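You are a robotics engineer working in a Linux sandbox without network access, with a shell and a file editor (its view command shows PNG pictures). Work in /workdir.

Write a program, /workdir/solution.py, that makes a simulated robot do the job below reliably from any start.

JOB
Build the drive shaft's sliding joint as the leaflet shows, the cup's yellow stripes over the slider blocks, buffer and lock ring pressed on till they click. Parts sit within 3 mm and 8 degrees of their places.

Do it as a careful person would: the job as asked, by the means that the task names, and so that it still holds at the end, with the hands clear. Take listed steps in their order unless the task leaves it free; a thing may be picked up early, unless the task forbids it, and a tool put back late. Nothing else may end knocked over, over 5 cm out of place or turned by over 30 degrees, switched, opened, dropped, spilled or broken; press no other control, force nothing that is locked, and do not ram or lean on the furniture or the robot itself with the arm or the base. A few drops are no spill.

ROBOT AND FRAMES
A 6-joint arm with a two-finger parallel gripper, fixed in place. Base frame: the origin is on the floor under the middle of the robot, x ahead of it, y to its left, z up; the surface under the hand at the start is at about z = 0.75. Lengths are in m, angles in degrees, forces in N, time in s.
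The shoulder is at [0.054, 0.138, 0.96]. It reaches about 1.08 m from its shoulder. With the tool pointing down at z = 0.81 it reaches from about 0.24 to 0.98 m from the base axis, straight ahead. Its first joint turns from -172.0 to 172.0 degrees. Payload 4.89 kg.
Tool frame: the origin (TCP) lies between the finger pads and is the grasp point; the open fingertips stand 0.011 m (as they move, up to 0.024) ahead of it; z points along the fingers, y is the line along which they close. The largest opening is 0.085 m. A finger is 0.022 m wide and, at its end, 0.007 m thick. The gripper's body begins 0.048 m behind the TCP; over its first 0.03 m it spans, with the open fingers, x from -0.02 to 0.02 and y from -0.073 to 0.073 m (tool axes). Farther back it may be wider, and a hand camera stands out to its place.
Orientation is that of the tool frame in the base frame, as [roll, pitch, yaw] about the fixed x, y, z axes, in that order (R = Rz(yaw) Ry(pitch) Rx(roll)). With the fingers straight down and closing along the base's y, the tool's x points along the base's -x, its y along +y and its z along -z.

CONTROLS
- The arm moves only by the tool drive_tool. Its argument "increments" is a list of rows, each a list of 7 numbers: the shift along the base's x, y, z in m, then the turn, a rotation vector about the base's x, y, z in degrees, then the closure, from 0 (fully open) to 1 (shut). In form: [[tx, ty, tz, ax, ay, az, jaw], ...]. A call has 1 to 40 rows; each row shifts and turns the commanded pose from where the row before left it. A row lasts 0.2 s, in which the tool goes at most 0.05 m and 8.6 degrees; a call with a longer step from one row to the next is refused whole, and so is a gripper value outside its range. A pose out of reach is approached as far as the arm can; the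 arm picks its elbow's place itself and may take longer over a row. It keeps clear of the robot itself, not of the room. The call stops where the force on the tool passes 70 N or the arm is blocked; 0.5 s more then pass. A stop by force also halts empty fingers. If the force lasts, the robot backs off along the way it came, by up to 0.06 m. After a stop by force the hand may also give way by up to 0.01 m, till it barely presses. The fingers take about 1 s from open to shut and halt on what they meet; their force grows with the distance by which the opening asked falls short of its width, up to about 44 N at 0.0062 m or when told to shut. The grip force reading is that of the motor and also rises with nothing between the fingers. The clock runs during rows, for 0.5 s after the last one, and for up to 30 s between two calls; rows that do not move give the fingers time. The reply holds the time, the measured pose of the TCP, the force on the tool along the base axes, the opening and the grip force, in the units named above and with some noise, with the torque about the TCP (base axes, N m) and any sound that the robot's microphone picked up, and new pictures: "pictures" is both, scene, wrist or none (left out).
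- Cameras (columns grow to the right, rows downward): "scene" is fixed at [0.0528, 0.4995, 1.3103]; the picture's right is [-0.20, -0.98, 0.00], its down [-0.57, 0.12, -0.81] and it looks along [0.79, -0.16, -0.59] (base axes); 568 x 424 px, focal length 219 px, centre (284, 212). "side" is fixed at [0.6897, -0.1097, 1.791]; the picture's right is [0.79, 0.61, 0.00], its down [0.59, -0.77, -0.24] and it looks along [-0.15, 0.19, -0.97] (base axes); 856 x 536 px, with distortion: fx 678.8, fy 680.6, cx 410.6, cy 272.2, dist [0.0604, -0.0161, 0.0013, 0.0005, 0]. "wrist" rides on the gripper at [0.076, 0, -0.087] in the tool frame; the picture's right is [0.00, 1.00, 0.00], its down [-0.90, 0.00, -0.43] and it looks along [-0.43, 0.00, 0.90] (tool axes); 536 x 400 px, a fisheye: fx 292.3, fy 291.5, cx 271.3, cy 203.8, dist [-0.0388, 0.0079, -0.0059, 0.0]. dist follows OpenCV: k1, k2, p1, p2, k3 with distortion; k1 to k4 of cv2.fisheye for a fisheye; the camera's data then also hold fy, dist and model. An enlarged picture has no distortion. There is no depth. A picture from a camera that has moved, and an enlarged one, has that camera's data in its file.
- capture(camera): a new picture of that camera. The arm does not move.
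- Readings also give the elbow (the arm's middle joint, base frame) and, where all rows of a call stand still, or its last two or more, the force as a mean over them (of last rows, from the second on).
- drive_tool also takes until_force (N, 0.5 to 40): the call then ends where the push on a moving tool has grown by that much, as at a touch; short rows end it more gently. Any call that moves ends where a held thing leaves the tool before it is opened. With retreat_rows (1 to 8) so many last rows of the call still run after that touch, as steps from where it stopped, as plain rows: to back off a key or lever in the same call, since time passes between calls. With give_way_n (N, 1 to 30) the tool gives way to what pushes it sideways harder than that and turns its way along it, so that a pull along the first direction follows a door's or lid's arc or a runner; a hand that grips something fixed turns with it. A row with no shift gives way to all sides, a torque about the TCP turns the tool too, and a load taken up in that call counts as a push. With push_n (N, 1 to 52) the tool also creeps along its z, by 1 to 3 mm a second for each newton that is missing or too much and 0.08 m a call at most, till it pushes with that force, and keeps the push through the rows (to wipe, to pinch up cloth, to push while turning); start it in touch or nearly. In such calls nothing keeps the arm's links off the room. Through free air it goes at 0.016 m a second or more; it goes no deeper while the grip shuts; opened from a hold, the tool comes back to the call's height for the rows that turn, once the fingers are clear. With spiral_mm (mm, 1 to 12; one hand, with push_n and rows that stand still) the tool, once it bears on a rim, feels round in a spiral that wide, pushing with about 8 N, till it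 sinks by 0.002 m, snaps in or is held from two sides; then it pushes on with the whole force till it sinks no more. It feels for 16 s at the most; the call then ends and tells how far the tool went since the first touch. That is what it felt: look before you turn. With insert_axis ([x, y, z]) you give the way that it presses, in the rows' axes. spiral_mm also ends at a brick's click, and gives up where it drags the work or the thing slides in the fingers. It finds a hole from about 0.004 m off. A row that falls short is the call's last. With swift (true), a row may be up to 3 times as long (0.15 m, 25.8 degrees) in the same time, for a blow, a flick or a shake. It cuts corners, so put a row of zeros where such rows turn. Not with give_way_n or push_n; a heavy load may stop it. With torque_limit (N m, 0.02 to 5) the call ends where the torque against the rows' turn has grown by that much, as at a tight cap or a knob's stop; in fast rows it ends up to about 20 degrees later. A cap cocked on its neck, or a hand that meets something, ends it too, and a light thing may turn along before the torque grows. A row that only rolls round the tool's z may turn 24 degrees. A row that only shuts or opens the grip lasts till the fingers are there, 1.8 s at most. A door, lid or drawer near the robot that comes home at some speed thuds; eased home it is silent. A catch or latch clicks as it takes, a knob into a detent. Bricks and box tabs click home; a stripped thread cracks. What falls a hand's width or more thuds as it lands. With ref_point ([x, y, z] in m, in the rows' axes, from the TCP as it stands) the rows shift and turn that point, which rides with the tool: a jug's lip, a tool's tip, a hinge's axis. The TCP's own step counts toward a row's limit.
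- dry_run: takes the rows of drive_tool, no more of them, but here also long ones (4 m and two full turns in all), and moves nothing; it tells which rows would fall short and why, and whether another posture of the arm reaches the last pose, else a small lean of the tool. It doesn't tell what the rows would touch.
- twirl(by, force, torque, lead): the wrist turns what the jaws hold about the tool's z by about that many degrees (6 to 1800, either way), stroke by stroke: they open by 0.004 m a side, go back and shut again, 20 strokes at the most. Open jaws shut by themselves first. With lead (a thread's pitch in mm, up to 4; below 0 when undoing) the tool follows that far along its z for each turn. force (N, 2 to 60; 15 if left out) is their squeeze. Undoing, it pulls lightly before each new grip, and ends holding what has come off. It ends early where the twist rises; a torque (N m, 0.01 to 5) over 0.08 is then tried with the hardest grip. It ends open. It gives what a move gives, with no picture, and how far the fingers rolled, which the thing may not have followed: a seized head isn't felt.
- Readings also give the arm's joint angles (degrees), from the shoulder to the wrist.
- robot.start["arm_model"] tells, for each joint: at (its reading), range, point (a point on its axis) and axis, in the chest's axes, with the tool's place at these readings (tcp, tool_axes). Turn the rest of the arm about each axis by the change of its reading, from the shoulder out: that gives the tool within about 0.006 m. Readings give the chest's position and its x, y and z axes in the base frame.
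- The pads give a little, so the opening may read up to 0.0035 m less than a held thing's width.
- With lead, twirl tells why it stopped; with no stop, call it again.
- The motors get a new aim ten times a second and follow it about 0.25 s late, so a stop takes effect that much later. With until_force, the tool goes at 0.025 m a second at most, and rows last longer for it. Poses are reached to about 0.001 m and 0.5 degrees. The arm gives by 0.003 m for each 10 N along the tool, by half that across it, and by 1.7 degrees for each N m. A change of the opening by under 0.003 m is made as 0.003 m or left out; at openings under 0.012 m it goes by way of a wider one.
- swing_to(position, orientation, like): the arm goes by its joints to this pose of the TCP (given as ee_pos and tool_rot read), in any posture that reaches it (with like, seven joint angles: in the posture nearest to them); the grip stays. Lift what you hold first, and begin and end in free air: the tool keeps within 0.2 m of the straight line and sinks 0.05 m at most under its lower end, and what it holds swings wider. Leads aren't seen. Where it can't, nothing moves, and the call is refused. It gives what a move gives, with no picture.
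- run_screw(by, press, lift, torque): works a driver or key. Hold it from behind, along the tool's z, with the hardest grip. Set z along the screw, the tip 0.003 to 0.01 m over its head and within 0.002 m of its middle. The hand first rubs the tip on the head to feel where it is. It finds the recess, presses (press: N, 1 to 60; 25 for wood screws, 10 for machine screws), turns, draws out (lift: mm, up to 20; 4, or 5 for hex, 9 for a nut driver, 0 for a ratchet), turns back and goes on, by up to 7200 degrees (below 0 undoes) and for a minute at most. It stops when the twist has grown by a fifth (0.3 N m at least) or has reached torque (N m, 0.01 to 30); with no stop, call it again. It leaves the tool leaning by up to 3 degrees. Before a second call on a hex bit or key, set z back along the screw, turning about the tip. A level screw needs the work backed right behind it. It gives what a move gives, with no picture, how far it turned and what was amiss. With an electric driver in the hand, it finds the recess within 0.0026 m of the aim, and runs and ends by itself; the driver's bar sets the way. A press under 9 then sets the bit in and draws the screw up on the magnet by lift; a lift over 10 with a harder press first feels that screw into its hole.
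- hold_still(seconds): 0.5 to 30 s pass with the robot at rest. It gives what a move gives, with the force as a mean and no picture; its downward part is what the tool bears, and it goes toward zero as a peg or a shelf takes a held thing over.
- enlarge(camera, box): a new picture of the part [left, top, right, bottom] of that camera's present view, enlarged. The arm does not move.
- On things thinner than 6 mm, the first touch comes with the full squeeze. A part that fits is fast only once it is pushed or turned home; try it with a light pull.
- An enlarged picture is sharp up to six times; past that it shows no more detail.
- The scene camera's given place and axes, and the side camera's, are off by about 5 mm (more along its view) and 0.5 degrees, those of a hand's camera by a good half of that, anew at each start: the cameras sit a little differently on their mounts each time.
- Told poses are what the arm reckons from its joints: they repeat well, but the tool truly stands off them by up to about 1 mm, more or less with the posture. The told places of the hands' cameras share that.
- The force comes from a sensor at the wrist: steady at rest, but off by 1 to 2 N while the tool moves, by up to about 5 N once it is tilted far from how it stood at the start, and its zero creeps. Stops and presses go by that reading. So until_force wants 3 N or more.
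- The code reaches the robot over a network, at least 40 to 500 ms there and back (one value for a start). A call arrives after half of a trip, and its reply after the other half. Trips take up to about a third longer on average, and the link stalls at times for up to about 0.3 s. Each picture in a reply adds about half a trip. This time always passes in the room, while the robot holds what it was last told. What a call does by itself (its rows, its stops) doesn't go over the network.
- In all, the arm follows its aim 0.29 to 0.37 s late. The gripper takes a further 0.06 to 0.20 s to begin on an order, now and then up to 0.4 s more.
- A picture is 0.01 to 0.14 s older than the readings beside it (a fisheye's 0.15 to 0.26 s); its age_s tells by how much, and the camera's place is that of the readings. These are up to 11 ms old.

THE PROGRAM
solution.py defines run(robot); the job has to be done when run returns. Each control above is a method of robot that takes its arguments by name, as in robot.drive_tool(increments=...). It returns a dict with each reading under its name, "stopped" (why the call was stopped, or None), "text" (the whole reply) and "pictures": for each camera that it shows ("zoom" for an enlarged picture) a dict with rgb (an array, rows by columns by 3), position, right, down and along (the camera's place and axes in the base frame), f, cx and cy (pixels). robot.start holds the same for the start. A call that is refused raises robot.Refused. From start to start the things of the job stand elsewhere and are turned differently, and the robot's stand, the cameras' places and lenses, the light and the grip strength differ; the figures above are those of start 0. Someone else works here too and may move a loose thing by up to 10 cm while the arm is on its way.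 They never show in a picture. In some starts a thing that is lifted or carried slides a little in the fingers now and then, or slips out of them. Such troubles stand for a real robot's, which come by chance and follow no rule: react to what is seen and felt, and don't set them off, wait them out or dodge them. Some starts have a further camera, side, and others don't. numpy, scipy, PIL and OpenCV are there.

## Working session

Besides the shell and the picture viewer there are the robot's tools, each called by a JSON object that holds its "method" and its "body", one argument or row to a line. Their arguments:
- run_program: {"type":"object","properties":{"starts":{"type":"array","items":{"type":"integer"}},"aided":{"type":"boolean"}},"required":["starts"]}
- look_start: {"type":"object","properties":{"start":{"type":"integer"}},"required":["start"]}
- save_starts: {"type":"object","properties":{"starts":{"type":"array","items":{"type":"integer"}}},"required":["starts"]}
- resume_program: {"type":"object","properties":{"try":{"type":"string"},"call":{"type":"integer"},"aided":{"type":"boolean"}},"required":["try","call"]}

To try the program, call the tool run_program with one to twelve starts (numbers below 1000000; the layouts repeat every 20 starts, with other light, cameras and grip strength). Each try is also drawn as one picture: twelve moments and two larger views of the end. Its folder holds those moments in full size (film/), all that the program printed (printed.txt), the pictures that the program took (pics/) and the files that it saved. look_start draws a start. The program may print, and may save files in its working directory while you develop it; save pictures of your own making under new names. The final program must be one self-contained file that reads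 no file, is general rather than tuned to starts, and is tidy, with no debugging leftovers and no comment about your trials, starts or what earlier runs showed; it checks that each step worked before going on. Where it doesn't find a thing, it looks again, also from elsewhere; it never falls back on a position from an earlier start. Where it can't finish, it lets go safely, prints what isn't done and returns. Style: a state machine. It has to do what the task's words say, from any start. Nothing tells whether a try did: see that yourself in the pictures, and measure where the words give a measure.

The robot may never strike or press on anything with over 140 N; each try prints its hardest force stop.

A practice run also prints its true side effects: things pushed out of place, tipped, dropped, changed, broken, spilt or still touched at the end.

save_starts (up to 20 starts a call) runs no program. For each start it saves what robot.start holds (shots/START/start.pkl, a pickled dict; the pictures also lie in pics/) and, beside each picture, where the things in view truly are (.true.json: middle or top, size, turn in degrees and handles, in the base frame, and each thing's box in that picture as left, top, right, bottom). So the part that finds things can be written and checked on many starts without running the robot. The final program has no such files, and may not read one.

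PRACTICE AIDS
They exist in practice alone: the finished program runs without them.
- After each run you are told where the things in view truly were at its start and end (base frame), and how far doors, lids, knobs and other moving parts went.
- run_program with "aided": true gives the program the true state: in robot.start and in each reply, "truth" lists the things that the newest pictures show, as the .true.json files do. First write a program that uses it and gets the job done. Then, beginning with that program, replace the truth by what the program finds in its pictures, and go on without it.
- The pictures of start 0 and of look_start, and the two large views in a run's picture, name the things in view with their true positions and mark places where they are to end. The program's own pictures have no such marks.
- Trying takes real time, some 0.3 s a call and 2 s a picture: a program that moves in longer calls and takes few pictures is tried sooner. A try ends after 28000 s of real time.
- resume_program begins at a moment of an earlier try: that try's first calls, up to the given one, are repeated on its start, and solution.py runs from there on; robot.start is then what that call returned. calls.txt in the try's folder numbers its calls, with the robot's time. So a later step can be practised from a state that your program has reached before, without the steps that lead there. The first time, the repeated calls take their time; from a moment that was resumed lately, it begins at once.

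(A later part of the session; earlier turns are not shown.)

```bash
cd /workdir && cat src/a_core.py src/b_vision.py
```

```text
"""Builds the drive shaft's sliding joint as its leaflet shows.

Order: boot, cross pin, two slider blocks, buffer, cup, band, bearing, lock ring.
The hand camera is calibrated on the fixture. Every part is found by its colour, measured by
fitting its edges, measured again in the hand, fitted by feel, and checked in a picture.
Lengths are in metres and angles in radians unless a name says otherwise.
"""
import math

import cv2
import numpy as np
from scipy.spatial.transform import Rotation

MM = 1e-3
DEG = math.pi / 180
EX, EY, EZ = np.eye(3)

# The hand, in the tool frame.
TOOL_DOWN = np.diag([-1.0, 1.0, -1.0])
CAMERA_AT = np.array([76.5, 0.0, -86.6]) * MM
CAMERA_AXES = np.array([[0, 1, 0], [-0.9023, 0, -0.4311], [-0.4311, 0, 0.9023]]).T
FULL_OPENING = 85 * MM
PAD_HALF_WIDTH = 11 * MM
FINGER_THICKNESS = 7 * MM


class Setback(Exception):
    """A step did not go as planned; it may be tried again."""


class Impasse(Exception):
    """The job cannot be finished."""


# ---------------------------------------------------------------- geometry

def turn(vector):
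    return cv2.Rodrigues(np.asarray(vector, float))[0]


def turn_vector(matrix):
    return Rotation.from_matrix(matrix).as_rotvec()


def unit(vector):
    return vector / (np.linalg.norm(vector, axis=-1, keepdims=True) + 1e-12)


def wrap(angle, period=2 * math.pi):
    return (angle + period / 2) % period - period / 2


def heading(vector):
    return math.atan2(vector[1], vector[0])


def level(angle):
    """The horizontal unit vector with this heading."""
    return np.array([math.cos(angle), math.sin(angle), 0.0])


def angle_between(a, b):
    return math.atan2(np.linalg.norm(np.cross(a, b)), np.dot(a, b))


def align(a, b):
    """The least rotation that takes direction a to direction b."""
    return turn(unit(np.cross(a, b)) * angle_between(a, b))


class Pose:
    """A place p and axes R."""

    def __init__(self, p=(0, 0, 0), R=None):
        self.p = np.array(p, float)
        self.R = np.eye(3) if R is None else np.array(R, float)

    def __matmul__(self, other):
        return Pose(self.out(other.p), self.R @ other.R)

    def inverse(self):
        return Pose(-self.p @ self.R, self.R.T)

    def out(self, points):
        return np.asarray(points) @ self.R.T + self.p

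    def into(self, points):
        return (np.asarray(points) - self.p) @ self.R

    def shifted(self, by):
        return Pose(self.p + by, self.R)

    def turned(self, vector, about=None):
        about = self.p if about is None else about
        return Pose(about + turn(vector) @ (self.p - about), turn(vector) @ self.R)


def hand_axes(yaw, pitch=0.0):
    """Fingers down, the camera looking towards yaw; pitch swings the fingers that way."""
    return turn(EZ * yaw) @ turn(-EY * pitch) @ TOOL_DOWN


def hand_yaw(axes):
    return heading(np.cross(axes[:, 1], EZ))


def tip_reach(opening):
    """How far the fingertips stand ahead of the TCP."""
    return MM * np.interp(opening / MM, [0, 10, 20, 28, 42, 52, 60, 70, 85],
                          [24.0, 24.4, 24.1, 23.6, 22.3, 20.6, 18.9, 16.3, 11.0])


# ---------------------------------------------------------------- the arm

class Arm:
    """Moves the tool and keeps track of its commanded and its measured pose."""

    def __init__(self, robot):
        self.robot = robot
        self.jaw = 0.0
        self.clicks = 0
        self._read(robot.start)
        self.aim = Pose(self.pose.p, self.pose.R)
        model = robot.start["arm_model"]
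        points = np.array(model["point"]) + robot.start["chest position"]
        self.pivot = points[0]
        self.side_offset = np.dot(points[5] - points[0], model["axis"][1])
        self.hand_length = points[5][2] - self.pose.p[2]
        self.wrist_length = np.linalg.norm(points[6][:2] - points[5][:2])
        self.stretch = sum(np.linalg.norm(np.cross(points[k + 1] - points[k], model["axis"][1]))
                           for k in (2, 3))

    def _read(self, reply):
        self.reply = reply
        axes = Rotation.from_euler("xyz", reply["tool_rot"], degrees=True).as_matrix()
        self.pose = Pose(reply["ee_pos"], axes)
        self.force = np.array(reply.get("mean force", reply["ft_force"]))
        self.opening = reply["gripper_width"]
        heard = reply["text"].partition("heard:")[2].partition("\n")[0]
        self.clicks += "snap" in heard or "click" in heard

    def _base_turn(self, wrist):
        offset = wrist[:2] - self.pivot[:2]
        return heading(offset) - math.asin(min(1, self.side_offset / np.linalg.norm(offset)))

    def _wrist_yaw(self, pose):
        """The hand's yaw, unwrapped so that it lies within the last joint's range."""
        base = self._base_turn(pose.p - self.hand_length * pose.R[:, 2])
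        return base + wrap(hand_yaw(pose.R) - base), base

    def reach_margin(self, pose):
        """By how much the arm could stretch beyond this pose; below zero it is out of reach."""
        base = self._wrist_yaw(pose)[1]
        link = unit(np.cross(pose.R[:, 2], level(base + math.pi / 2)))
        if angle_between(link, -pose.R[:, 0]) > 160 * DEG:
            return -1.0
        wrist = pose.p - self.hand_length * pose.R[:, 2] - self.wrist_length * link - self.pivot
        span = math.hypot(np.dot(wrist, level(base)), wrist[2])
        return min(self.stretch - 10 * MM - span, span - 0.18)

    def outward(self, point):
        """The heading from the arm's foot to a point."""
        return heading(point - self.pivot)

    def within_reach(self, pose):
        """The pose, moved towards or away from the arm's foot as far as it needs to be."""
        way = level(self.outward(pose.p)) * (-1 if np.linalg.norm((pose.p - self.pivot)[:2]) > 0.55 else 1)
        for shift in np.arange(0, 0.35, 0.01):
            if self.reach_margin(pose.shifted(way * shift)) > 0:
                return pose.shifted(way * shift)
        return pose

    def drive(self, poses, settle=0, **options):
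        """One row for each pose. Tells whether the call was stopped."""
        rows, last = [], self.aim
        for pose in poses:
            rows.append([*(pose.p - last.p), *(turn_vector(pose.R @ last.R.T) / DEG), self.jaw])
            last = pose
        rows += [[0.0] * 6 + [self.jaw]] * settle
        rows = np.array(rows, float).tolist()
        for first in range(0, len(rows), 40):
            self._read(self.robot.drive_tool(increments=rows[first:first + 40], **options))
            if self.reply["stopped"]:
                kept = np.allclose(last.R, self.aim.R, atol=1e-6)
                self.aim = Pose(self.pose.p, last.R if kept else self.pose.R)
                return True
        self.aim = last
        return False

    def line(self, start, goal, step=40 * MM, swing=8 * DEG):
        """Poses from start to goal, turning the way that the last joint allows."""
        yaw0, yaw1 = self._wrist_yaw(start)[0], self._wrist_yaw(goal)[0]
        lean0 = turn(-EZ * yaw0) @ start.R
        lean = turn_vector(turn(-EZ * yaw1) @ goal.R @ lean0.T)
        count = max(1, math.ceil(np.linalg.norm(goal.p - start.p) / step - 1e-6),
                    math.ceil(math.hypot(yaw1 - yaw0, np.linalg.norm(lean)) / swing))
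        return [Pose(start.p + t * (goal.p - start.p),
                     turn(EZ * (yaw0 + t * (yaw1 - yaw0))) @ turn(t * lean) @ lean0)
                for t in np.arange(1, count + 1) / count]

    def move(self, *goals, step=40 * MM):
        """A move through free air, with a short dwell at each corner."""
        poses = [self.aim]
        for goal in goals:
            poses += self.line(poses[-1], goal, step) + [goal]
        if self.drive(poses[1:], settle=2):
            raise Setback("the arm was stopped: " + self.reply["stopped"])
        if np.linalg.norm(turn_vector(self.pose.R @ self.aim.R.T)) > 1.0 * DEG:
            self.aim = Pose(self.aim.p, self.pose.R)
        if np.abs(self.pose.p - self.aim.p).max() > 1.5 * MM:
            self.aim = Pose(self.pose.p, self.aim.R)

    def place(self, goal, point=np.zeros(3)):
        """A short move that brings a point of the tool frame as near to its goal as the arm can."""
        self.move(goal, step=20 * MM)
        for _ in range(3):
            error = (goal.out(point) - self.pose.out(point)) / MM
            steps = np.where(np.abs(error) > 0.56, np.round(error), 0) * MM
            if not steps.any():
                break
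            self.shift(steps)

    def shift(self, by, step=20 * MM):
        """A straight move, also in touch with things. Tells whether it was stopped."""
        return self.drive(self.line(self.aim, self.aim.shifted(by), step), settle=3)

    def feel(self, by, force, step=2 * MM):
        """A straight move that ends at a touch. Tells whether it touched."""
        return self.drive(self.line(self.aim, self.aim.shifted(by), step), until_force=force)

    def grip(self, opening):
        """Drives the fingers to this opening."""
        self.jaw = float(np.clip(1 - opening / FULL_OPENING, 0, 1))
        self.drive([], settle=3)

    def rest(self):
        """Stands still; gives the mean force."""
        self._read(self.robot.hold_still(seconds=0.5))
        return self.force


# ---------------------------------------------------------------- pictures

class View:
    """A picture with its camera: pinhole, or fisheye for the hand camera's whole view."""

    def __init__(self, picture, tool=None, mount=np.zeros(6)):
        self.rgb = picture["rgb"]
        self.size = np.array(self.rgb.shape[1::-1])
        self.focal = np.array([picture["f"], picture.get("fy") or picture["f"]])
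        self.centre = np.array([picture["cx"], picture["cy"]])
        self.fisheye = picture["dist"] if picture.get("model") == "fisheye" else None
        axes = np.stack([picture["right"], picture["down"], picture["along"]], 1)
        self.told = Pose(picture["position"], Rotation.from_matrix(axes).as_matrix())
        self.tool = None
        if tool is not None:
            self.tool = Pose(tool.p, self.told.R @ Rotation.from_matrix(CAMERA_AXES.T).as_matrix())
            self.told.p = self.tool.out(CAMERA_AT)
        self.remount(mount)
        self.tone = cv2.GaussianBlur(16 * np.sqrt(self.rgb.astype(np.float32) + 4), (0, 0), 0.9)

    def remount(self, mount):
        self.camera = self.told @ Pose(mount[:3], turn(mount[3:]))

    def project(self, points):
        local = self.camera.into(points)
        if self.fisheye is None:
            return self.centre + self.focal * local[..., :2] / np.maximum(local[..., 2:], 1e-3)
        radius = np.linalg.norm(local[..., :2], axis=-1, keepdims=True) + 1e-9
        angle = np.minimum(np.arctan2(radius, local[..., 2:]), 1.4)
        bent = angle * (1 + sum(k * angle ** (2 * n + 2) for n, k in enumerate(self.fisheye)))
        return self.centre + self.focal * local[..., :2] / radius * bent

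    def shows(self, pixels, margin=3):
        return np.all((pixels > margin) & (pixels < self.size - 1 - margin), axis=-1)

    def sample(self, image, pixels):
        pixels = np.asarray(pixels, np.float32) - 0.5
        return cv2.remap(image, pixels[..., 0], pixels[..., 1], cv2.INTER_LINEAR,
                         borderMode=cv2.BORDER_REPLICATE)

    def pixel_size(self, point):
        return self.camera.into(point)[2] / self.focal[0]


class Eye:
    """The hand camera, with the error of its mount once that is known."""

    def __init__(self, arm):
        self.arm = arm
        self.mount = np.zeros(6)
        self.lens = arm.robot.start["pictures"]["wrist"]

    def whole(self):
        picture = self.arm.robot.capture(camera="wrist")["pictures"]["wrist"]
        return View(picture, self.arm.pose, self.mount)

    def zoom(self, point, span):
        """An enlarged picture that covers about span around the point."""
        axes = self.arm.pose.R @ CAMERA_AXES
        lens = dict(self.lens, right=axes[:, 0], down=axes[:, 1], along=axes[:, 2])
        view = View(lens, self.arm.pose, self.mount)
        half = max(42, span / 2 / np.linalg.norm(point - view.camera.p) * view.focal[0])
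        half = min(half, view.size[1] / 2 - 1)
        middle = np.clip(view.project(point), half, view.size - half)
        box = [int(k) for k in (*(middle - half), *(middle + half))]
        picture = self.arm.robot.enlarge(camera="wrist", box=box)["pictures"]["zoom"]
        return View(picture, self.arm.pose, self.mount)


def viewpoint(target, yaw, pitch, distance, above=0.0):
    """The tool pose that shows target at this distance, that angle above the picture's middle."""
    axes = hand_axes(yaw, pitch)
    sight = axes @ CAMERA_AXES @ [0, -math.sin(above), math.cos(above)]
    return Pose(target - distance * sight - axes @ CAMERA_AT, axes)


# ---------------------------------------------------------------- shapes

def curve(function, count, first=0.0, last=2 * math.pi):
    """Points along a parametric curve, with their tangents: an array [count, 2, 3]."""
    t = first + (last - first) * (np.arange(count) + 0.5) / count
    points = function(t)
    return np.stack([points, unit(function(t + 1e-4) - points)], 1)


def circle(radius, z):
    count = int(np.clip(radius / MM * 4, 28, 64))
    return curve(lambda a: np.stack([radius * np.cos(a), radius * np.sin(a), z + 0 * a], 1), count)


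def segment(a, b, count=10):
    a, b = np.array(a, float), np.array(b, float)
    return curve(lambda t: a + t[:, None] * (b - a), count, 0.06, 0.94)


class Round:
    """A turned part, z along its axis. Outlines and rims are (radius, z) in millimetres."""

    def __init__(self, outside, bore, rims, walls=()):
        self.outside = np.array(outside, float) * MM
        self.bore = np.array(bore or [(-1, 0)], float) * MM
        self.rims = np.concatenate([circle(r * MM, z * MM) for r, z in rims])
        self.walls = np.array(walls, float) * MM
        self.radius = self.outside[:, 0].max()
        self.bottom, self.top = self.outside[0, 1], self.outside[-1, 1]
        self.middle = EZ * (self.bottom + self.top) / 2
        self.span = math.hypot(2 * self.radius, self.top - self.bottom)

    def contains(self, points):
        r, z = np.hypot(points[..., 0], points[..., 1]), points[..., 2]
        skin = 0.05 * MM
        return ((z > self.bottom + skin) & (z < self.top - skin)
                & (r < np.interp(z, self.outside[:, 1], self.outside[:, 0]) - skin)
                & (r > np.interp(z, self.bore[:, 1], self.bore[:, 0]) + skin))

    def edges(self, eye):
        found = [self.rims]
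        for radius, low, high in self.walls:
            spread = math.acos(min(1, radius / (math.hypot(eye[0], eye[1]) + 1e-9)))
            for sign in (-1, 1) if spread > 0.3 else ():
                foot = radius * level(heading(eye) + sign * spread)
                count = int(np.clip((high - low) / MM / 1.5, 4, 20))
                found.append(segment(foot + EZ * low, foot + EZ * high, count))
        return np.concatenate(found)


class Oval:
    """A soft round part as fingers that close along its y narrow it."""

    def __init__(self, shape, narrowing):
        self.shape, self.middle, self.span = shape, shape.middle, shape.span
        self.scale = np.array([narrowing ** -0.8, narrowing, 1.0])

    def contains(self, points):
        return self.shape.contains(points / self.scale)

    def edges(self, eye):
        return self.shape.edges(eye / self.scale) * self.scale


class Block:
    """A slider block about its middle, z along its bore."""
    half, depth, bevel, bore = 8.35 * MM, 3.9 * MM, 1.4 * MM, 5.25 * MM
    middle, span, radius = np.zeros(3), 26 * MM, 9.5 * MM

    def __init__(self):
        found = [circle(self.bore, z) for z in (-self.depth, self.depth)]
        flat = self.half - self.bevel
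        for quarter in range(4):
            side = Pose(R=turn(EZ * quarter * math.pi / 2))
            for sign in (-1, 1):
                found.append(segment(*side.out([[self.half, -flat, sign * self.depth],
                                                [self.half, flat, sign * self.depth]]), 12))
                found.append(segment(*side.out([[self.half, sign * flat, -self.depth],
                                                [self.half, sign * flat, self.depth]]), 5))
        self.lines = np.concatenate(found)

    def contains(self, points):
        x, y, z = np.abs(np.moveaxis(points, -1, 0)) + 0.05 * MM
        return ((np.maximum(x, y) < self.half) & (x + y < 2 * self.half - self.bevel)
                & (z < self.depth) & (np.hypot(x, y) > self.bore + 0.15 * MM))

    def edges(self, eye):
        return self.lines


class Plate:
    """The fixture's red plate, by the edges that stand out against the bench."""
    half = np.array([45.0, 62.0]) * MM
    height = 7 * MM
    middle, span = np.zeros(3), 155 * MM

    def contains(self, points):
        x, y, z = np.abs(points[..., 0]), np.abs(points[..., 1]), points[..., 2]
        return (x < 26 * MM) & (y < 32 * MM) & (z < 38 * MM)

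    def edges(self, eye):
        found = []
        for across, along in ((0, 1), (1, 0)):
            for sign in (-1, 1):
                ends = np.zeros((2, 3))
                ends[:, across] = sign * (self.half[across] - 0.1 * MM)
                ends[:, along] = -self.half[along], self.half[along]
                ends[:, 2] = 1.0 * MM if sign * eye[across] > self.half[across] else self.height - 0.2 * MM
                found.append(segment(*ends, 18))
        return np.concatenate(found)


class Fingers:
    """The two fingers in the tool frame, as far as they hide things."""

    def __init__(self, opening):
        self.opening = opening

    def contains(self, points):
        x, y, z = np.abs(points[..., 0]), np.abs(points[..., 1]), points[..., 2]
        return ((x < PAD_HALF_WIDTH + 0.7 * MM) & (y > self.opening / 2 - 0.3 * MM)
                & (y < self.opening / 2 + 16 * MM) & (z < tip_reach(self.opening) + 0.7 * MM))


HOLE_HEIGHT, HOLE_RADIUS, SHAFT_RADIUS, SPIGOT_TOP = 121 * MM, 5.2 * MM, 12 * MM, 140 * MM


class Shaft(Round):
    """The shaft in the fixture's frame, with the mouths of its cross hole."""

    def __init__(self):
        super().__init__([(18, 51), (18, 55), (12, 55.1), (12, 131), (10, 133), (5, 133.01),
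                          (5, 139), (4, 140)], None, [(4, 140), (5, 139), (10, 133), (12, 131)])
        self.middle, self.span = EZ * 130 * MM, 36 * MM
        for sign in (-1, 1):
            def mouth(a):
                x = HOLE_RADIUS * np.cos(a)
                return np.stack([x, sign * np.sqrt(SHAFT_RADIUS ** 2 - x ** 2),
                                 HOLE_HEIGHT + HOLE_RADIUS * np.sin(a)], 1)
            self.rims = np.concatenate([self.rims, curve(mouth, 24)])


PLATE, SHAFT, BLOCK = Plate(), Shaft(), Block()
BOOT = Round([(15, 0), (15, 8), (22, 20), (29.9, 38), (29.9, 40), (28.2, 40.5), (28.2, 49)],
             [(12.5, 0), (12.5, 8), (23, 41), (26.6, 41.1), (26.6, 49)],
             [(28.2, 49), (29.9, 39.5), (23, 41), (12.5, 0)])
PIN = Round([(4, -20), (5, -19), (5, 19), (4, 20)], None,
            [(4, -20), (5, -19), (5, 19), (4, 20)], [(5, -19, 19)])
BUFFER = Round([(10, 0), (10, 10.3), (8.5, 11.8)], None,
               [(10, 0), (10, 10.3), (8.5, 11.8)], [(10, 0, 10.3)])
CUP = Round([(26, 0), (26, 51), (23, 54), (13, 54.01), (13, 57), (10, 57.01), (10, 69), (8, 69.5),
             (8, 78.8), (6.8, 80)], None,
            [(26, 0), (26, 51), (23, 54), (13, 57), (10, 69), (8, 78.8), (6.8, 80)], [(26, 0, 51)])
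BAND = Round([(30.5, 0), (30.5, 8.7)], [(29.3, 0), (29.3, 8.7)], [(30.5, 8.7), (29.3, 8.7)])
BEARING = Round([(21, 0), (21, 12)], [(10.2, 0), (10.2, 11.4), (10.8, 12)],
                [(21, 11.7), (18.85, 12), (13.1, 12), (10.8, 12)])
RING = Round([(14, 0), (14, 4)], [(8.2, 0), (8.2, 3.4), (8.8, 4)], [(13.85, 4), (8.8, 4), (14, 0)])


# ---------------------------------------------------------------- edge fitting

def visible_edges(view, shape, pose, screens=()):
    """The shape's edge samples that neither it nor the screens, (shape, pose) pairs, hide."""
    edges = shape.edges(pose.into(view.camera.p))
    points = pose.out(edges[:, 0])
    steps = np.concatenate([np.arange(0.3, 12, 0.4), np.arange(12, 110, 1.2)]) * MM
    rays = points[:, None] + unit(view.camera.p - points)[:, None] * steps[:, None]
    shown = view.shows(view.project(points))
    for screen, where in [(shape, pose), *screens]:
        shown &= ~screen.contains(where.into(rays)).any(1)
    return edges[shown]


def outline(view, edges, pose):
    """Where the edge samples lie in the picture, and their normals there."""
    pixels = view.project(pose.out(edges[:, 0]))
    along = unit(view.project(pose.out(edges[:, 0] + 1e-4 * edges[:, 1])) - pixels)
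    return pixels, along[:, ::-1] * [-1, 1]


def find_edges(view, pixels, normals, reach):
    """The picture's edge next to each sample, within reach pixels, and how clear it is (0 to 1)."""
    offsets = np.arange(-reach - 1, reach + 1.01, 0.5)
    across = pixels[:, None] + normals[:, None] * offsets[:, None]
    along = normals[:, None, ::-1] * [-1, 1]
    profile = sum(view.sample(view.tone, across + k * along) for k in (-3, -1, 1, 3)) / 4
    slope, offsets = np.linalg.norm(profile[:, 2:] - profile[:, :-2], axis=2), offsets[2:-2]
    before, here, after = slope[:, :-2], slope[:, 1:-1], slope[:, 2:]
    merit = np.sqrt(here) * (here >= before) * (here > after) * np.exp(-(offsets / reach) ** 2)
    pick = np.arange(len(pixels)), merit.argmax(1)
    a, b, c = before[pick], here[pick], after[pick]
    clarity = np.clip((b - 2.5) / 5, 0, 1) * (merit[pick] > 0)
    offset = offsets[pick[1]] + 0.25 * (a - c) / np.minimum(a - 2 * b + c, -1e-6)
    return pixels + normals * np.where(clarity > 0, offset, 0)[:, None], clarity


def adjust(scene, count, reaches):
    """Fits count unknowns, each a priori 0 +- 1, to the edges in pictures.

    scene(x) lists (view, shape, pose, screens). Gives x and, for each entry, the share of its
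    edge samples that lie on an edge of the picture.
    """
    x = np.zeros(count)
    for reach in reaches:
        targets = []
        for view, shape, pose, screens in scene(x):
            edges = visible_edges(view, shape, pose, screens)
            if len(edges) < 8:
                targets.append(None)
                continue
            pixels, normals = outline(view, edges, pose)
            targets.append((edges[:, 0], normals, *find_edges(view, pixels, normals, reach)))
        if not any(targets):
            return x, [0.0] * len(targets)

        def misses(values):
            return [((view.project(pose.out(target[0])) - target[2]) * target[1]).sum(1)
                    for (view, _, pose, _), target in zip(scene(values), targets) if target]

        trust = np.concatenate([t[3] * min(1.0, 40 / len(t[3])) for t in targets if t])
        miss = np.concatenate(misses(x))
        slopes = np.stack([np.concatenate(misses(x + 1e-3 * e)) - miss for e in np.eye(count)], 1) / 1e-3
        change = np.zeros(count)
        for _ in range(6):
            weight = trust / (1 + ((miss + slopes @ change) / max(0.7, reach / 4)) ** 2)
            change = -np.linalg.solve(slopes.T @ (slopes * weight[:, None]) + np.eye(count),
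                                      slopes.T @ (weight * miss) + x)
        x = x + change
    left = iter(misses(x))
    return x, [float(np.mean((np.abs(next(left)) < 1.5) & (t[3] > 0.2))) if t else 0.0 for t in targets]


def best_shifts(view, shape, pose, screens, reach):
    """Slides the outline over the picture. Gives the best overlap and its shift in pixels."""
    edges = visible_edges(view, shape, pose, screens)
    if len(edges) < 8:
        return 0.0, np.zeros(2)
    pixels, normals = outline(view, edges[::1 + len(edges) // 130], pose)
    if not hasattr(view, "steepness"):
        dy, dx = np.gradient(cv2.GaussianBlur(view.tone, (0, 0), 1.3), axis=(0, 1))
        view.steepness = np.stack([(dx * dx).sum(2), (2 * dx * dy).sum(2), (dy * dy).sum(2)], -1)
    grid = np.arange(-reach, reach + 0.1, max(2.0, reach / 22))
    shifts = np.stack(np.meshgrid(grid, grid), -1).reshape(-1, 2)
    tensor = view.sample(view.steepness, pixels[:, None] + shifts)
    mix = np.stack([normals[:, 0] ** 2, normals[:, 0] * normals[:, 1], normals[:, 1] ** 2], 1)
    across = np.maximum(np.einsum("nsk,nk->ns", tensor, mix), 0)
    total = tensor[..., 0] + tensor[..., 2] + 1e-6
    score = ((across / total) ** 3 * np.sqrt(across) / (np.sqrt(across) + 2.5)).mean(0)
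    return float(score.max()), shifts[score.argmax()]


def fit_pose(views, shape, guesses, spread, axes=np.eye(3), search=0.0, screens=()):
    """The pose that best explains the views, and the share of edges that it explains.

    spread says how far the guesses may be off: three shifts along the axes, three turns about
    them. With search, the outline is first slid that far over the first view.
    """
    spread = np.asarray(spread, float)
    view, ranked = views[0], []
    for guess in guesses:
        score = 0.0
        if search:
            middle = guess.out(shape.middle)
            score, shift = best_shifts(view, shape, guess, screens, search / view.pixel_size(middle))
            ways = axes * spread[:3]
            effect = (view.project(middle + 1e-3 * ways.T) - view.project(middle)).T / 1e-3
            guess = guess.shifted(ways @ np.linalg.pinv(effect) @ shift)
        ranked.append((score, guess))
    results = []
    for _, guess in sorted(ranked, key=lambda pair: -pair[0])[:3]:
        def moved(x):
            change = x * spread
            return guess.turned(axes @ change[3:], guess.out(shape.middle)).shifted(axes @ change[:3])
        x, shares = adjust(lambda x: [(v, shape, moved(x), screens) for v in views], 6, (7, 5, 3, 2, 2))
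        results.append((moved(x), float(np.mean(shares))))
    return max(results, key=lambda result: result[1])
```

```bash
cd /workdir && cat src/c_find.py src/d_parts.py
```

```text
# ---------------------------------------------------------------- finding things by colour

def ramp(value, low, high):
    return np.clip((value - low) / (high - low), 0, 1)


def tint(rgb, usable):
    """Redness, blueness and brightness of each pixel, as logarithms, against the bench near it."""
    red, green, blue = np.moveaxis(np.log(cv2.GaussianBlur(rgb.astype(np.float32), (0, 0), 0.7) + 4), -1, 0)
    colour = np.dstack([red - green, blue - green, (red + green + blue) / 3])
    greenish = usable & (colour[..., 0] < -0.02) & (colour[..., 1] < -0.05) & (colour[..., 2] > 3.8)
    usual = np.median(colour[greenish if greenish.any() else usable], 0)
    bench = usual
    for tolerance in (0.09, 0.06, 0.05):
        off = (colour - bench) / [tolerance, 1.3 * tolerance, 7 * tolerance]
        weight = (usable & (np.linalg.norm(off, axis=2) < 1)).astype(np.float32)[..., None]
        sums = cv2.GaussianBlur(np.dstack([colour * weight, weight]), (0, 0), 14)
        bench = (sums[..., :3] + 1e-3 * usual) / (sums[..., 3:] + 1e-3)
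    return np.moveaxis(colour - bench, -1, 0).astype(np.float32)


def colour_maps(rgb, usable):
    """How much each pixel looks like each material, from 0 to 1."""
    red, blue, light = tint(rgb, usable)
    dark = ramp(-light, 0.6, 0.9)
    thing = np.maximum(ramp(np.hypot(red, 0.7 * blue), 0.05, 0.11), dark)
    ripple = np.abs(light - cv2.GaussianBlur(light, (0, 0), 2.0))
    maps = {
        "seen": 1.0,
        "bench": 1 - thing,
        "red": ramp(red, 0.3, 0.45) * ramp(blue, -0.15, -0.02),
        "orange": ramp(red, 0.35, 0.5) * ramp(-blue, -0.1, 0.0),
        "brass": np.maximum(ramp(red - blue, 0.15, 0.4), 0.6 * thing) * ramp(-red, -0.6, -0.45),
        "blue": ramp(blue - red, 0.08, 0.2) * ramp(blue, 0.1, 0.2),
        "black": dark,
        "steel": ramp(red, 0.05, 0.11) * ramp(blue - red, -0.3, -0.17) * ramp(light, -0.7, -0.45),
        "thin": cv2.dilate(ramp(ripple, 0.02, 0.08), np.ones((2, 2))),
    }
    return {name: (values * usable).astype(np.float32) for name, values in maps.items()}


class Mark:
    """A patch of one material that gives a thing away: a disc, a ring or a bar.

    Sizes are in millimetres; the material has to end within gap of the patch.
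    """

    def __init__(self, material, height, width, hole=0, length=0, gap=4):
        self.material, self.height, self.width = material, height * MM, width * MM
        self.hole, self.length, self.gap = hole * MM, length * MM, gap * MM

    def stencils(self, cell):
        """For each heading: the patch, its surroundings and the bench farther out."""
        count = int((math.hypot(self.width, self.length) / 2 + 26 * MM) / cell)
        y, x = np.mgrid[-count:count + 1, -count:count + 1] * cell
        for angle in np.arange(0, 180, 15 if self.length else 180) * DEG:
            if self.length:
                along = np.abs(x * math.cos(angle) + y * math.sin(angle)) - self.length / 2
                across = np.abs(y * math.cos(angle) - x * math.sin(angle)) - self.width / 2
                beyond = np.maximum(along, across)
            else:
                beyond = np.hypot(x, y) - self.width / 2
                if self.hole:
                    beyond = np.maximum(beyond, self.hole / 2 - np.hypot(x, y))
            zones = beyond <= 0, np.abs(beyond - self.gap - 2.5 * MM) < 2.5 * MM, np.abs(beyond - 22 * MM) < 3 * MM
            yield angle, [(zone / zone.sum()).astype(np.float32) for zone in zones]


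class Overview:
    """A whole picture of the bench, in which things are spotted by their marks."""
    cell = 2 * MM

    def __init__(self, view):
        self.view = view
        rows, columns = np.mgrid[:view.size[1], :view.size[0]]
        usable = np.ones(rows.shape, bool)
        if view.tool:
            tips = view.project(view.tool.out([PAD_HALF_WIDTH, 0, tip_reach(FULL_OPENING)]))
            usable = (rows < tips[1] - 8) & (np.hypot(columns - view.centre[0], rows - view.centre[1]) < 280)
        self.maps = colour_maps(view.rgb, usable)

    def read(self, material, pixels):
        columns, rows = np.moveaxis(np.clip(pixels, 0, self.view.size - 1).astype(int), -1, 0)
        return self.maps[material][rows, columns] * self.view.shows(pixels, 1)

    def spot(self, mark, table, centre, reach, count=4):
        """The likeliest places of the mark within reach of centre: (score, place, heading)."""
        steps = np.arange(-reach, reach, self.cell)
        grid = np.dstack([*np.meshgrid(centre[0] + steps, centre[1] + steps),
                          np.full((len(steps),) * 2, table + mark.height)])
        pixels = self.view.project(grid)
        image, bench = self.read(mark.material, pixels), self.read("bench", pixels)
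        scores, angles = [], []
        for angle, (patch, around, far) in mark.stencils(self.cell):
            scores.append(cv2.filter2D(image, -1, patch) * (1 - cv2.filter2D(image, -1, around)) ** 2
                          * cv2.filter2D(bench, -1, far))
            angles.append(angle)
        score, best = np.max(scores, 0), np.argmax(scores, 0)
        found = []
        while len(found) < count and score.max() > 0.08:
            row, column = np.unravel_index(score.argmax(), score.shape)
            found.append((float(score.max()), grid[row, column], angles[best[row, column]]))
            cv2.circle(score, (int(column), int(row)), int(max(16 * MM, 0.6 * mark.width) / self.cell), 0, -1)
        return found

# ---------------------------------------------------------------- the parts and the bench

def grasp_pose(point, yaw, pitch, opening, tips):
    """The tool pose with the fingertips' lowest corners at height tips, gripping above point."""
    axes = hand_axes(yaw, pitch)
    along = np.clip(pitch / (35 * DEG) * PAD_HALF_WIDTH, -9 * MM, 9 * MM)
    height = tips + (PAD_HALF_WIDTH - abs(along)) * abs(math.sin(pitch))
    return Pose([point[0], point[1], height] - axes @ [along, 0, tip_reach(opening)], axes)


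def lying(angle):
    """Axes with z level, pointing along this heading, and y up."""
    return np.stack([level(angle + math.pi / 2), EZ, level(angle)], 1)


class Part:
    """A round part that stands on the bench as it will sit on the shaft. Sizes in millimetres.

    tips: how far above its foot the fingertips grip it; stand: the height of its holder, if any.
    """

    def __init__(self, name, shape, mark, width, tips, squeeze=10, stand=0, pitches=(0, 18, 32)):
        self.name, self.shape, self.mark = name, shape, mark
        self.width, self.tips, self.squeeze, self.stand = np.array([width, tips, squeeze, stand]) * MM
        self.pitches = np.array(pitches) * DEG
        self.pose = None

    def rests(self, place, table):
        """The poses in which it may be resting about this place."""
        return [Pose([*place[:2], table + height]) for height in {0, self.stand}]

    def yaws(self):
        return np.arange(0, 360, 10) * DEG

    def grasps(self):
        """Tool poses from which it can be fitted without changing the grip."""
        return [grasp_pose(self.pose.p, yaw, pitch, self.width, self.pose.p[2] + self.tips)
                for pitch in self.pitches for yaw in self.yaws()]

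    def seen(self, view, pose):
        self.pose = pose

    def in_fingers(self, tool):
        """Its pose in the tool frame once the fingers have shut on it and centred it."""
        held = tool.inverse() @ Pose(self.pose.p, turn(EZ * hand_yaw(tool.R)))
        held.p[1] = 0
        return held

    def gripped_shape(self, opening):
        return Oval(self.shape, opening / self.width) if opening < self.width - MM else self.shape


class Cup(Part):
    """The cup; its x axis runs through the yellow stripes."""

    @staticmethod
    def stripe(view, pose):
        """The angle about the cup's axis at which a stripe shows, or None."""
        angles = np.arange(0, 360, 0.5) * DEG
        normals = np.stack([np.cos(angles), np.sin(angles), 0 * angles], 1)
        points = normals[:, None] * CUP.radius + np.linspace(20, 38, 8)[:, None] * MM * EZ
        facing = (unit(pose.into(view.camera.p) - points) * normals[:, None]).sum(2) > 0.08
        red, green, blue = np.moveaxis(view.sample(view.rgb, view.project(pose.out(points))) + 1.0, -1, 0)
        yellow = (np.minimum(red, 1.2 * green) - blue) / (red + green + blue + 30) > 0.17
        striped = (yellow & facing).mean(1) > 0.6
        return np.angle(np.exp(2j * angles[striped]).sum()) / 2 if striped.sum() > 14 else None

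    def seen(self, view, pose):
        angle = self.stripe(view, pose)
        if angle is None:
            angle = heading(pose.into(view.camera.p)) + math.pi / 2
        self.pose = pose @ Pose(R=turn(EZ * angle))

    def yaws(self):
        return heading(self.pose.R[:, 0]) + (np.arange(-30, 31, 10) + [[0], [180]]).ravel() * DEG

    def in_fingers(self, tool):
        held = tool.inverse() @ self.pose
        held.p[1] = 0
        return held


class Lying(Part):
    """A part that is gripped with its axis level, sticking out ahead of the fingers' middle."""

    def __init__(self, *details, ahead, **more):
        super().__init__(*details, **more)
        self.ahead = ahead * MM

    def rests(self, place, table):
        return [Pose([*place[:2], table + height + self.width / 2], lying(angle))
                for height in {0, self.stand} for angle in np.arange(0, 180, 12) * DEG]

    def grasps(self):
        return [grasp_pose(self.pose.p - way * self.ahead, heading(way), 0, self.width,
                           self.pose.p[2] - self.width / 2 + self.tips)
                for way in (self.pose.R[:, 2], -self.pose.R[:, 2])]

    def in_fingers(self, tool):
        return Pose(tool.into(self.pose.p) * [1, 0, 1], TOOL_DOWN.T @ lying(0))

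    def gripped_shape(self, opening):
        return self.shape


def hand_points(opening):
    """Points on the outside of the fingers, the gripper, the wrist and the camera."""
    tip, half, points = tip_reach(opening), opening / 2, []
    for z, x, y in [(tip, 11, half), (tip, 11, half + 7 * MM), (tip - 12 * MM, 11, half + 9 * MM),
                    (tip - 20 * MM, 14, half + 16 * MM), (tip - 40 * MM, 20, half + 26 * MM),
                    (tip - 55 * MM, 20, min(half + 48 * MM, 73 * MM))]:
        points += [[along, side * y, z] for along in np.linspace(-x, x, 5) * MM for side in (-1, 1)]
    for z, radius, x in [(-78, 45, 0), (-150, 55, 0), (-70, 26, 76), (-95, 30, 76)]:
        points += [(radius * level(angle) + [x, 0, z]) * MM for angle in np.arange(0, 360, 20) * DEG]
    return np.array(points)


class Bench:
    """A map of how high things stand on the bench."""
    cell, reach = 3 * MM, 0.66

    def __init__(self, fixture, parts):
        self.fixture, self.parts, self.table = fixture, parts, fixture.p[2]
        self.corner = fixture.p[:2] - self.reach
        steps = np.arange(0, 2 * self.reach, self.cell)
        self.grid = np.dstack([*np.meshgrid(*(self.corner[:, None] + steps)), np.full((len(steps),) * 2, self.table)])
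        self.others = np.zeros(self.grid.shape[:2], np.float32)
        self.shaft_top = SPIGOT_TOP

    def carve(self, overviews):
        """A place is free from the height at which some picture shows bare bench behind it."""
        def shown(material, points):
            return np.max([o.read(material, o.view.project(points)) for o in overviews], 0) > 0.6

        self.others[:] = 0
        taken = shown("seen", self.grid)
        for low, high in zip(LEVELS, LEVELS[1:]):
            taken[taken] = ~shown("bench", self.grid[taken] + EZ * low)
            self.others[taken] = high
        local = np.abs(self.fixture.into(self.grid))
        self.others[(local[..., :2] < PLATE.half + 8 * MM).all(2)] = 0
        self.others[(local[..., :2] < PLATE.half).all(2)] = 13 * MM
        self.others[(local[..., :2] < [40 * MM, 34 * MM]).all(2)] = 42 * MM

    def distance(self, point):
        return np.linalg.norm(self.grid[..., :2] - point[:2], axis=2)

    def account_for(self, part):
        """Takes a part that has been recognised, and its holder, out of the other things."""
        foot = part.pose.out(part.shape.edges(EZ)[:, 0])[:, 2].min() - self.table
        apart = self.distance(part.pose.out(part.shape.middle))
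        reach = 0.6 * part.shape.span + 6 * MM if foot < 6 * MM else 40 * MM
        self.others[(apart < reach) & (self.distance(self.fixture.p) > 60 * MM)] = 0

    def heights(self, without=None):
        heights = self.others.copy()
        heights[self.distance(self.fixture.p) < 33 * MM] = self.shaft_top
        for part in self.parts:
            if part.pose is not None and part is not without:
                points = part.pose.out(part.shape.edges(EZ)[:, 0])
                cells = np.round((points[:, :2] - self.corner) / self.cell).astype(np.int32)
                patch = cv2.fillConvexPoly(0 * heights, cv2.convexHull(cells), points[:, 2].max() - self.table)
                heights = np.maximum(heights, patch)
        return heights

    def clash(self, heights, points):
        """How far, in sum, points reach down into things on the map."""
        columns, rows = np.clip(np.round((points[:, :2] - self.corner) / self.cell), 0, len(heights) - 1).astype(int).T
        return float(np.clip(self.table + heights[rows, columns] - points[:, 2], 0, 20 * MM).sum())

    def widen(self, heights, margin):
        size = 2 * round(margin / self.cell) + 1
        wide = cv2.dilate(heights, cv2.getStructuringElement(cv2.MORPH_ELLIPSE, (size, size)))
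        return wide + margin * (wide > 0)


LEVELS = np.array([0, 10, 20, 35, 50, 65, 80, 100, 130, 160, 200, 240, 270]) * MM
```

```bash
cd /workdir && sed -n 1,300p src/e_job.py
```

```text
# ---------------------------------------------------------------- the job

PLATE_MARK = Mark("red", 10, 90, length=124)
TABLE_GUESS = 0.75
ON_BENCH = (3 * MM, 3 * MM, 0.4 * MM, 0.002, 0.002, 0.12)
FINGER_ROOM = 10 * MM
STIFFNESS = 2.4 / MM
PIN_HALF = 20 * MM
BLOCK_LIP = np.array([0, 5.2, 4]) * MM
TRIES = 6


class Seat:
    """Where a round part's foot goes, in millimetres above the bench.

    entry: where it is still clear of everything; caught: from where on it is guided; home: its
    place. press: the opening with which the fingertips push it home, if it has to be pushed.
    """

    def __init__(self, entry, caught, home, push=8, press=None, clicks=False):
        self.entry, self.caught, self.home = np.array([entry, caught, home]) * MM
        self.push, self.press, self.clicks = push, press and press * MM, clicks


class Job:
    """The state machine: each state is a method that returns the next one."""

    def __init__(self, robot):
        self.arm = Arm(robot)
        self.eye = Eye(self.arm)
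        block_mark = Mark("brass", 10, 14)
        boot = Part("boot", BOOT, Mark("black", 30, 50, gap=10), 60, 34, squeeze=6)
        pin = Lying("cross pin", PIN, Mark("steel", 17, 7, length=38), 10, 0.6, stand=10, ahead=24)
        left = Lying("left slider block", BLOCK, block_mark, 17, 2, ahead=5)
        right = Lying("right slider block", BLOCK, block_mark, 17, 2, ahead=5)
        buffer = Part("buffer", BUFFER, Mark("orange", 9, 19), 20, 2)
        cup = Cup("cup", CUP, Mark("steel", 56, 46, gap=8), 52, 30, pitches=(0, 18))
        band = Part("band", BAND, Mark("thin", 6, 63, hole=56), 61, 1.5, squeeze=4, pitches=(-35,))
        bearing = Part("bearing", BEARING, Mark("blue", 12, 38, hole=26), 42, 2)
        ring = Part("lock ring", RING, Mark("brass", 12, 32, gap=12), 28, 0.6, stand=12)
        self.parts = [boot, pin, left, right, buffer, cup, band, bearing, ring]
        self.seats = {boot: Seat(140, 59, 55.5, push=5),
                      buffer: Seat(140, 136, 132.8, press=2, clicks=True),
                      cup: Seat(145, 99.5, 97),
                      band: Seat(177, 99, 96, push=4),
                      bearing: Seat(177, 164.5, 154.7, push=12, press=22),
                      ring: Seat(177, 171.5, 167.2, push=10, press=18.5, clicks=True)}
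        self.sides = {left: 1, right: -1}
        self.todo = list(self.parts)
        self.fixture = self.bench = self.axis = None
        self.overviews = []
        self.held = None
        self.clicked = False
        self.pin_offset = 0.0
        self.setbacks = 0
        self.problem = None

    @property
    def part(self):
        return self.todo[0]

    def run(self):
        state = self.find_fixture
        while state:
            try:
                state = state()
            except (Setback, self.arm.robot.Refused) as trouble:
                self.setbacks += 1
                self.problem = trouble
                state = self.recover if self.setbacks <= TRIES else self.give_up
            except Impasse as trouble:
                self.problem = trouble
                state = self.give_up

    # ---- states

    def find_fixture(self):
        """Spots the red plate in the fixed camera's picture, else from the hand, and looks closer."""
        arm = self.arm
        scene = Overview(View(arm.robot.capture(camera="scene")["pictures"]["scene"]))
        hints = [place for _, place, _ in scene.spot(PLATE_MARK, TABLE_GUESS, [0.5, 0], 0.7, 3)]
        hints += [arm.pivot * [1, 1, 0] + 0.58 * level(angle * DEG) + EZ * TABLE_GUESS for angle in (0, -40, 40)]
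        arm.grip(FULL_OPENING)
        for hint in hints:
            arm.move(arm.within_reach(viewpoint(hint, arm.outward(hint), 0, 0.42, 12 * DEG)))
            for _, place, angle in Overview(self.eye.whole()).spot(PLATE_MARK, TABLE_GUESS, hint, 0.3, 2):
                yaw = arm.outward(place) + wrap(angle + math.pi / 2 - arm.outward(place), math.pi)
                guesses = [Pose([*place[:2], TABLE_GUESS], turn(EZ * (yaw + k * DEG))) for k in (0, -6, 6)]
                pose, share = fit_pose([self.eye.zoom(place, 0.24)], PLATE, guesses,
                                       (0.01, 0.01, 0.005, 0.001, 0.001, 0.1), search=15 * MM)
                if share > 0.55:
                    self.fixture = Pose(pose.p, turn(EZ * heading(pose.R[:, 0])))
                    return self.calibrate
        raise Setback("the fixture was not found")

    def calibrate(self):
        """Fits the fixture's place and the camera's mount to views from all round and one touch."""
        arm, eye, rough = self.arm, self.eye, self.fixture
        views = []
        for yaw, pitch, distance, above in [(0, 0, 0.2, 20), (0, 25, 0.2, 0), (-90, 25, 0.2, 0), (-90, 0, 0.16, 0),
                                            (0, 0, 0.16, 0), (90, 0, 0.16, 0), (90, 25, 0.2, 0)]:
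            arm.move(viewpoint(rough.out(SHAFT.middle), self.yaw(yaw), pitch * DEG, distance, above * DEG))
            views += [(eye.zoom(rough.out(EZ * 0.03), 0.2), PLATE), (eye.zoom(rough.out(SHAFT.middle), 0.06), SHAFT)]
        values = np.array([*rough.p, self.yaw(), *eye.mount])
        spread = np.array([0.01, 0.01, 1e-5, 0.05, 0.004, 0.004, 0.004, 0.006, 0.006, 0.006])

        def refine(shapes, reaches):
            def scene(x):
                trial = values + x * spread
                pose = Pose(trial[:3], turn(EZ * trial[3]))
                for view, _ in views:
                    view.remount(trial[4:])
                return [(view, shape, pose, [(SHAFT, pose)]) for view, shape in views if shape in shapes]
            x, shares = adjust(scene, len(spread), reaches)
            values[:] += x * spread
            return np.mean(shares)

        refine([PLATE], (22, 14, 8, 5, 3))
        arm.move(Pose([*values[:2], values[2] + SPIGOT_TOP + 40 * MM], hand_axes(self.yaw())))
        arm.grip(2 * MM)
        values[2] = self.touch_down(35 * MM) - tip_reach(arm.opening) - SPIGOT_TOP
        arm.shift(EZ * 30 * MM)
        arm.grip(FULL_OPENING)
        refine([PLATE], (14, 8, 5, 3))
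        if refine([PLATE, SHAFT], (7, 5, 3, 2, 2)) < 0.5:
            raise Setback("the fixture could not be measured")
        eye.mount = values[4:]
        self.fixture = Pose(values[:3], turn(EZ * values[3]))
        self.axis = self.fixture.p
        self.bench = Bench(self.fixture, self.parts)
        self.setbacks = 0
        return self.take_stock

    def take_stock(self):
        """Surveys the bench and finds the parts, so that the hand can keep clear of them."""
        self.survey()
        for part in self.todo:
            self.search(part, self.overviews)
        return self.locate

    def locate(self):
        """Makes sure that the next part's place is known."""
        for shift in (0.0, 0.12):
            if self.part.pose is None:
                self.survey(shift)
                self.search(self.part, self.overviews)
        if self.part.pose is None:
            raise Impasse(f"the {self.part.name} was not found")
        return self.pick

    def pick(self):
        """Looks at the part once more from just above, grips it and lifts it."""
        arm, part = self.arm, self.part
        self.open_to(part.width + FINGER_ROOM)
        self.travel(arm.within_reach(self.best_grasp().shifted(EZ * 60 * MM)))
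        before = part.pose
        if not self.examine(part, [before] + part.rests(before.p, self.bench.table), 10 * MM):
            self.look_around(before.p)
            return self.locate
        grasp = self.best_grasp()
        if np.linalg.norm(turn_vector(grasp.R @ arm.pose.R.T)) > 15 * DEG:
            self.travel(arm.within_reach(grasp.shifted(EZ * 60 * MM)))
        arm.place(grasp.shifted(EZ * (part.shape.span / 2 + 5 * MM)))
        if arm.feel(EZ * (grasp.p[2] - arm.pose.p[2]), 6, step=4 * MM):
            if arm.pose.p[2] > grasp.p[2] + 2 * MM:
                raise Setback(f"something is in the way at the {part.name}")
        arm.grip(part.width - part.squeeze)
        if abs(arm.opening - part.width + 2 * MM) > 4.5 * MM:
            raise Setback(f"the fingers missed the {part.name}")
        self.held = part.in_fingers(arm.pose)
        self.origin, part.pose = part.pose, None
        arm.move(arm.within_reach(arm.aim.shifted(EZ * 40 * MM)), step=15 * MM)
        self.measure_held()
        if part in self.sides:
            return self.hang_block
        return self.seat_part if part in self.seats else self.insert_pin

    def seat_part(self):
        """Lowers a round part over the shaft; where it meets a rim, tries a little to the side."""
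        arm, part, seat = self.arm, self.part, self.seats[self.part]
        self.travel(self.upright_over(seat.entry + 12 * MM))
        clicks = arm.clicks
        for nudge in np.array([[0, 0, 0], [0, 0, 0], [1, 0, 0], [-1, 0, 0], [0, 1, 0], [0, -1, 0]]) * 1.3 * MM:
            self.measure_held()
            arm.place(self.upright_over(seat.entry + 4 * MM).shifted(nudge), self.held.p)
            if self.lower(self.held.p, seat.home - 2 * MM, seat.push) < seat.caught:
                self.clicked = arm.clicks > clicks
                self.let_go(part.shape.top + 10 * MM + max(0, self.bench.shaft_top - seat.home - part.shape.top))
                return self.press_home if seat.press and not self.clicked else self.check
            arm.move(self.upright_over(seat.entry + 12 * MM), step=10 * MM)
        raise Setback(f"the {part.name} would not go on")

    def press_home(self):
        """Pushes the part down with the fingertips till it clicks or is at its stop."""
        arm, part, seat = self.arm, self.part, self.seats[self.part]
        start = max(self.bench.shaft_top, seat.caught + part.shape.top) + 4 * MM
        above = Pose(self.axis + EZ * (start + tip_reach(seat.press)), hand_axes(arm.outward(self.axis)))
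        self.travel(above.shifted(EZ * 10 * MM))
        arm.grip(seat.press)
        arm.place(above)
        clicks, tips = arm.clicks, EZ * tip_reach(seat.press)
        floor = seat.home + part.shape.top - 2.5 * MM
        height = self.lower(tips, floor, 30) - part.shape.top
        if arm.clicks == clicks and (seat.clicks or height > seat.home + 0.7 * MM):
            height = self.lower(tips, floor, 58, self.unloaded) - part.shape.top
        self.clicked = arm.clicks > clicks or height < seat.home + 0.3 * MM
        self.unload()
        arm.shift(EZ * 25 * MM)
        if seat.clicks and not self.clicked:
            raise Setback(f"the {part.name} did not click")
        return self.check

    def insert_pin(self):
        """Pushes the pin in from the left, till a little more of it stands out there."""
        arm = self.arm

        def tool(offset, aside=0.0, up=0.0):
            place = self.fixture.out([aside, offset, HOLE_HEIGHT + up])
            return Pose(place, lying(self.yaw(-90))) @ self.held.inverse()

        clear, goal = SHAFT_RADIUS + PIN_HALF + 3 * MM, 2 * MM
        self.travel(tool(clear + 3 * MM))
        for aside, up in np.array([(0, 0), (0, 1), (0, -1), (1, 0), (-1, 0), (0, 2), (0, -2)]) * 1.2 * MM:
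            self.measure_held()
            arm.place(tool(clear, aside, up), self.held.out(EZ * PIN_HALF))
            self.advance(-self.fixture.R[:, 1], clear - goal, 9)
            if self.fixture.into(self.carried().p)[1] < goal + 1.5 * MM:
                self.let_go(35 * MM)
                return self.check
            arm.move(tool(clear + 3 * MM), step=5 * MM)
        raise Setback("the cross pin would not go in")

    def hang_block(self):
        """Hooks the tilted block over the pin's end, rights it and slides it on.

        The pin is loose in the shaft. Pressed sideways it binds there, so it stays where it is.
        """
        arm, side = self.arm, self.sides[self.part]
        out, across = side * self.fixture.R[:, 1], self.fixture.R[:, 0]
        upright, lean = lying(heading(-out)), np.cross(out, EZ) * 22 * DEG
        end = PIN_HALF + side * self.pin_offset

        def tool(distance, up, tilt):
            lip = self.fixture.out(EZ * (HOLE_HEIGHT + 4.5 * MM + up)) + out * distance
            return Pose(lip, turn(tilt) @ upright) @ Pose(-BLOCK_LIP) @ self.held.inverse()

        self.travel(Pose(self.fixture.out(EZ * (SPIGOT_TOP + 15 * MM)), upright) @ self.held.inverse())
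        self.measure_held()
        self.touch_down(16 * MM)
        gap = self.fixture.into(self.carried().p)[2] - self.part.width / 2 - SPIGOT_TOP
        self.held = self.held.shifted(-arm.pose.R.T @ EZ * gap)
        arm.shift(EZ * 6 * MM)
        self.measure_held(height_known=True)
        lip = self.held.out(BLOCK_LIP)
        arm.move(tool(end + 8 * MM, 30 * MM, 0 * lean), tool(end + 6 * MM, 2 * MM, lean), step=15 * MM)
        arm.place(tool(end + 2 * MM, 1.5 * MM, lean), lip)
        unloaded = arm.force
        arm.shift(-out * 6 * MM, step=2 * MM)
        arm.shift(-EZ * 4 * MM, step=1 * MM)
        hooked = arm.aim
        arm.drive([hooked.turned(-lean * k / 6, hooked.out(lip)) for k in range(1, 7)], settle=3)
        load = (arm.force - unloaded)[2]
        arm.shift(across * 2.5 * MM + EZ * MM, step=2 * MM)
        for _ in range(4):
            if (arm.force - unloaded)[2] > 1.0:
                arm.shift(EZ * MM)
        if load < 2 or np.dot(arm.force - unloaded, across) > -1.5:
            self.back_off(out * 12 * MM)
            raise Setback(f"the {self.part.name} missed the pin")
        arm.shift(-out * (np.dot(arm.pose.out(lip) - self.fixture.p, out) - SHAFT_RADIUS + MM), step=1 * MM)
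        self.unloaded = unloaded
        self.let_go(30 * MM)
        return self.close_up

    def close_up(self):
        """Closes the fingers along the pin, which pushes it and the blocks up to their places."""
        slack = 2 * MM if self.sides[self.part] > 0 else 0.0
        opening = 2 * PIN_HALF + MM + slack
        place = self.fixture.out([0, -slack / 2, HOLE_HEIGHT - 8 * MM + tip_reach(opening)])
        around = Pose(place, hand_axes(self.yaw()))
        self.arm.grip(opening + 18 * MM)
        self.arm.move(around.shifted(EZ * 35 * MM))
        self.arm.place(around)
        self.arm.grip(opening)
        self.arm.grip(opening + 10 * MM)
        self.arm.shift(EZ * 35 * MM)
        return self.check

    def check(self):
        """Looks whether the part sits in its place."""
        part = self.part
        if not self.sits(part):
            raise Setback(f"the {part.name} is not in its place")
        self.todo.pop(0)
        self.setbacks = 0
        return self.locate if self.todo else self.finish

    def recover(self):
        """Gets clear, puts back what is held, and takes the step up again."""
```

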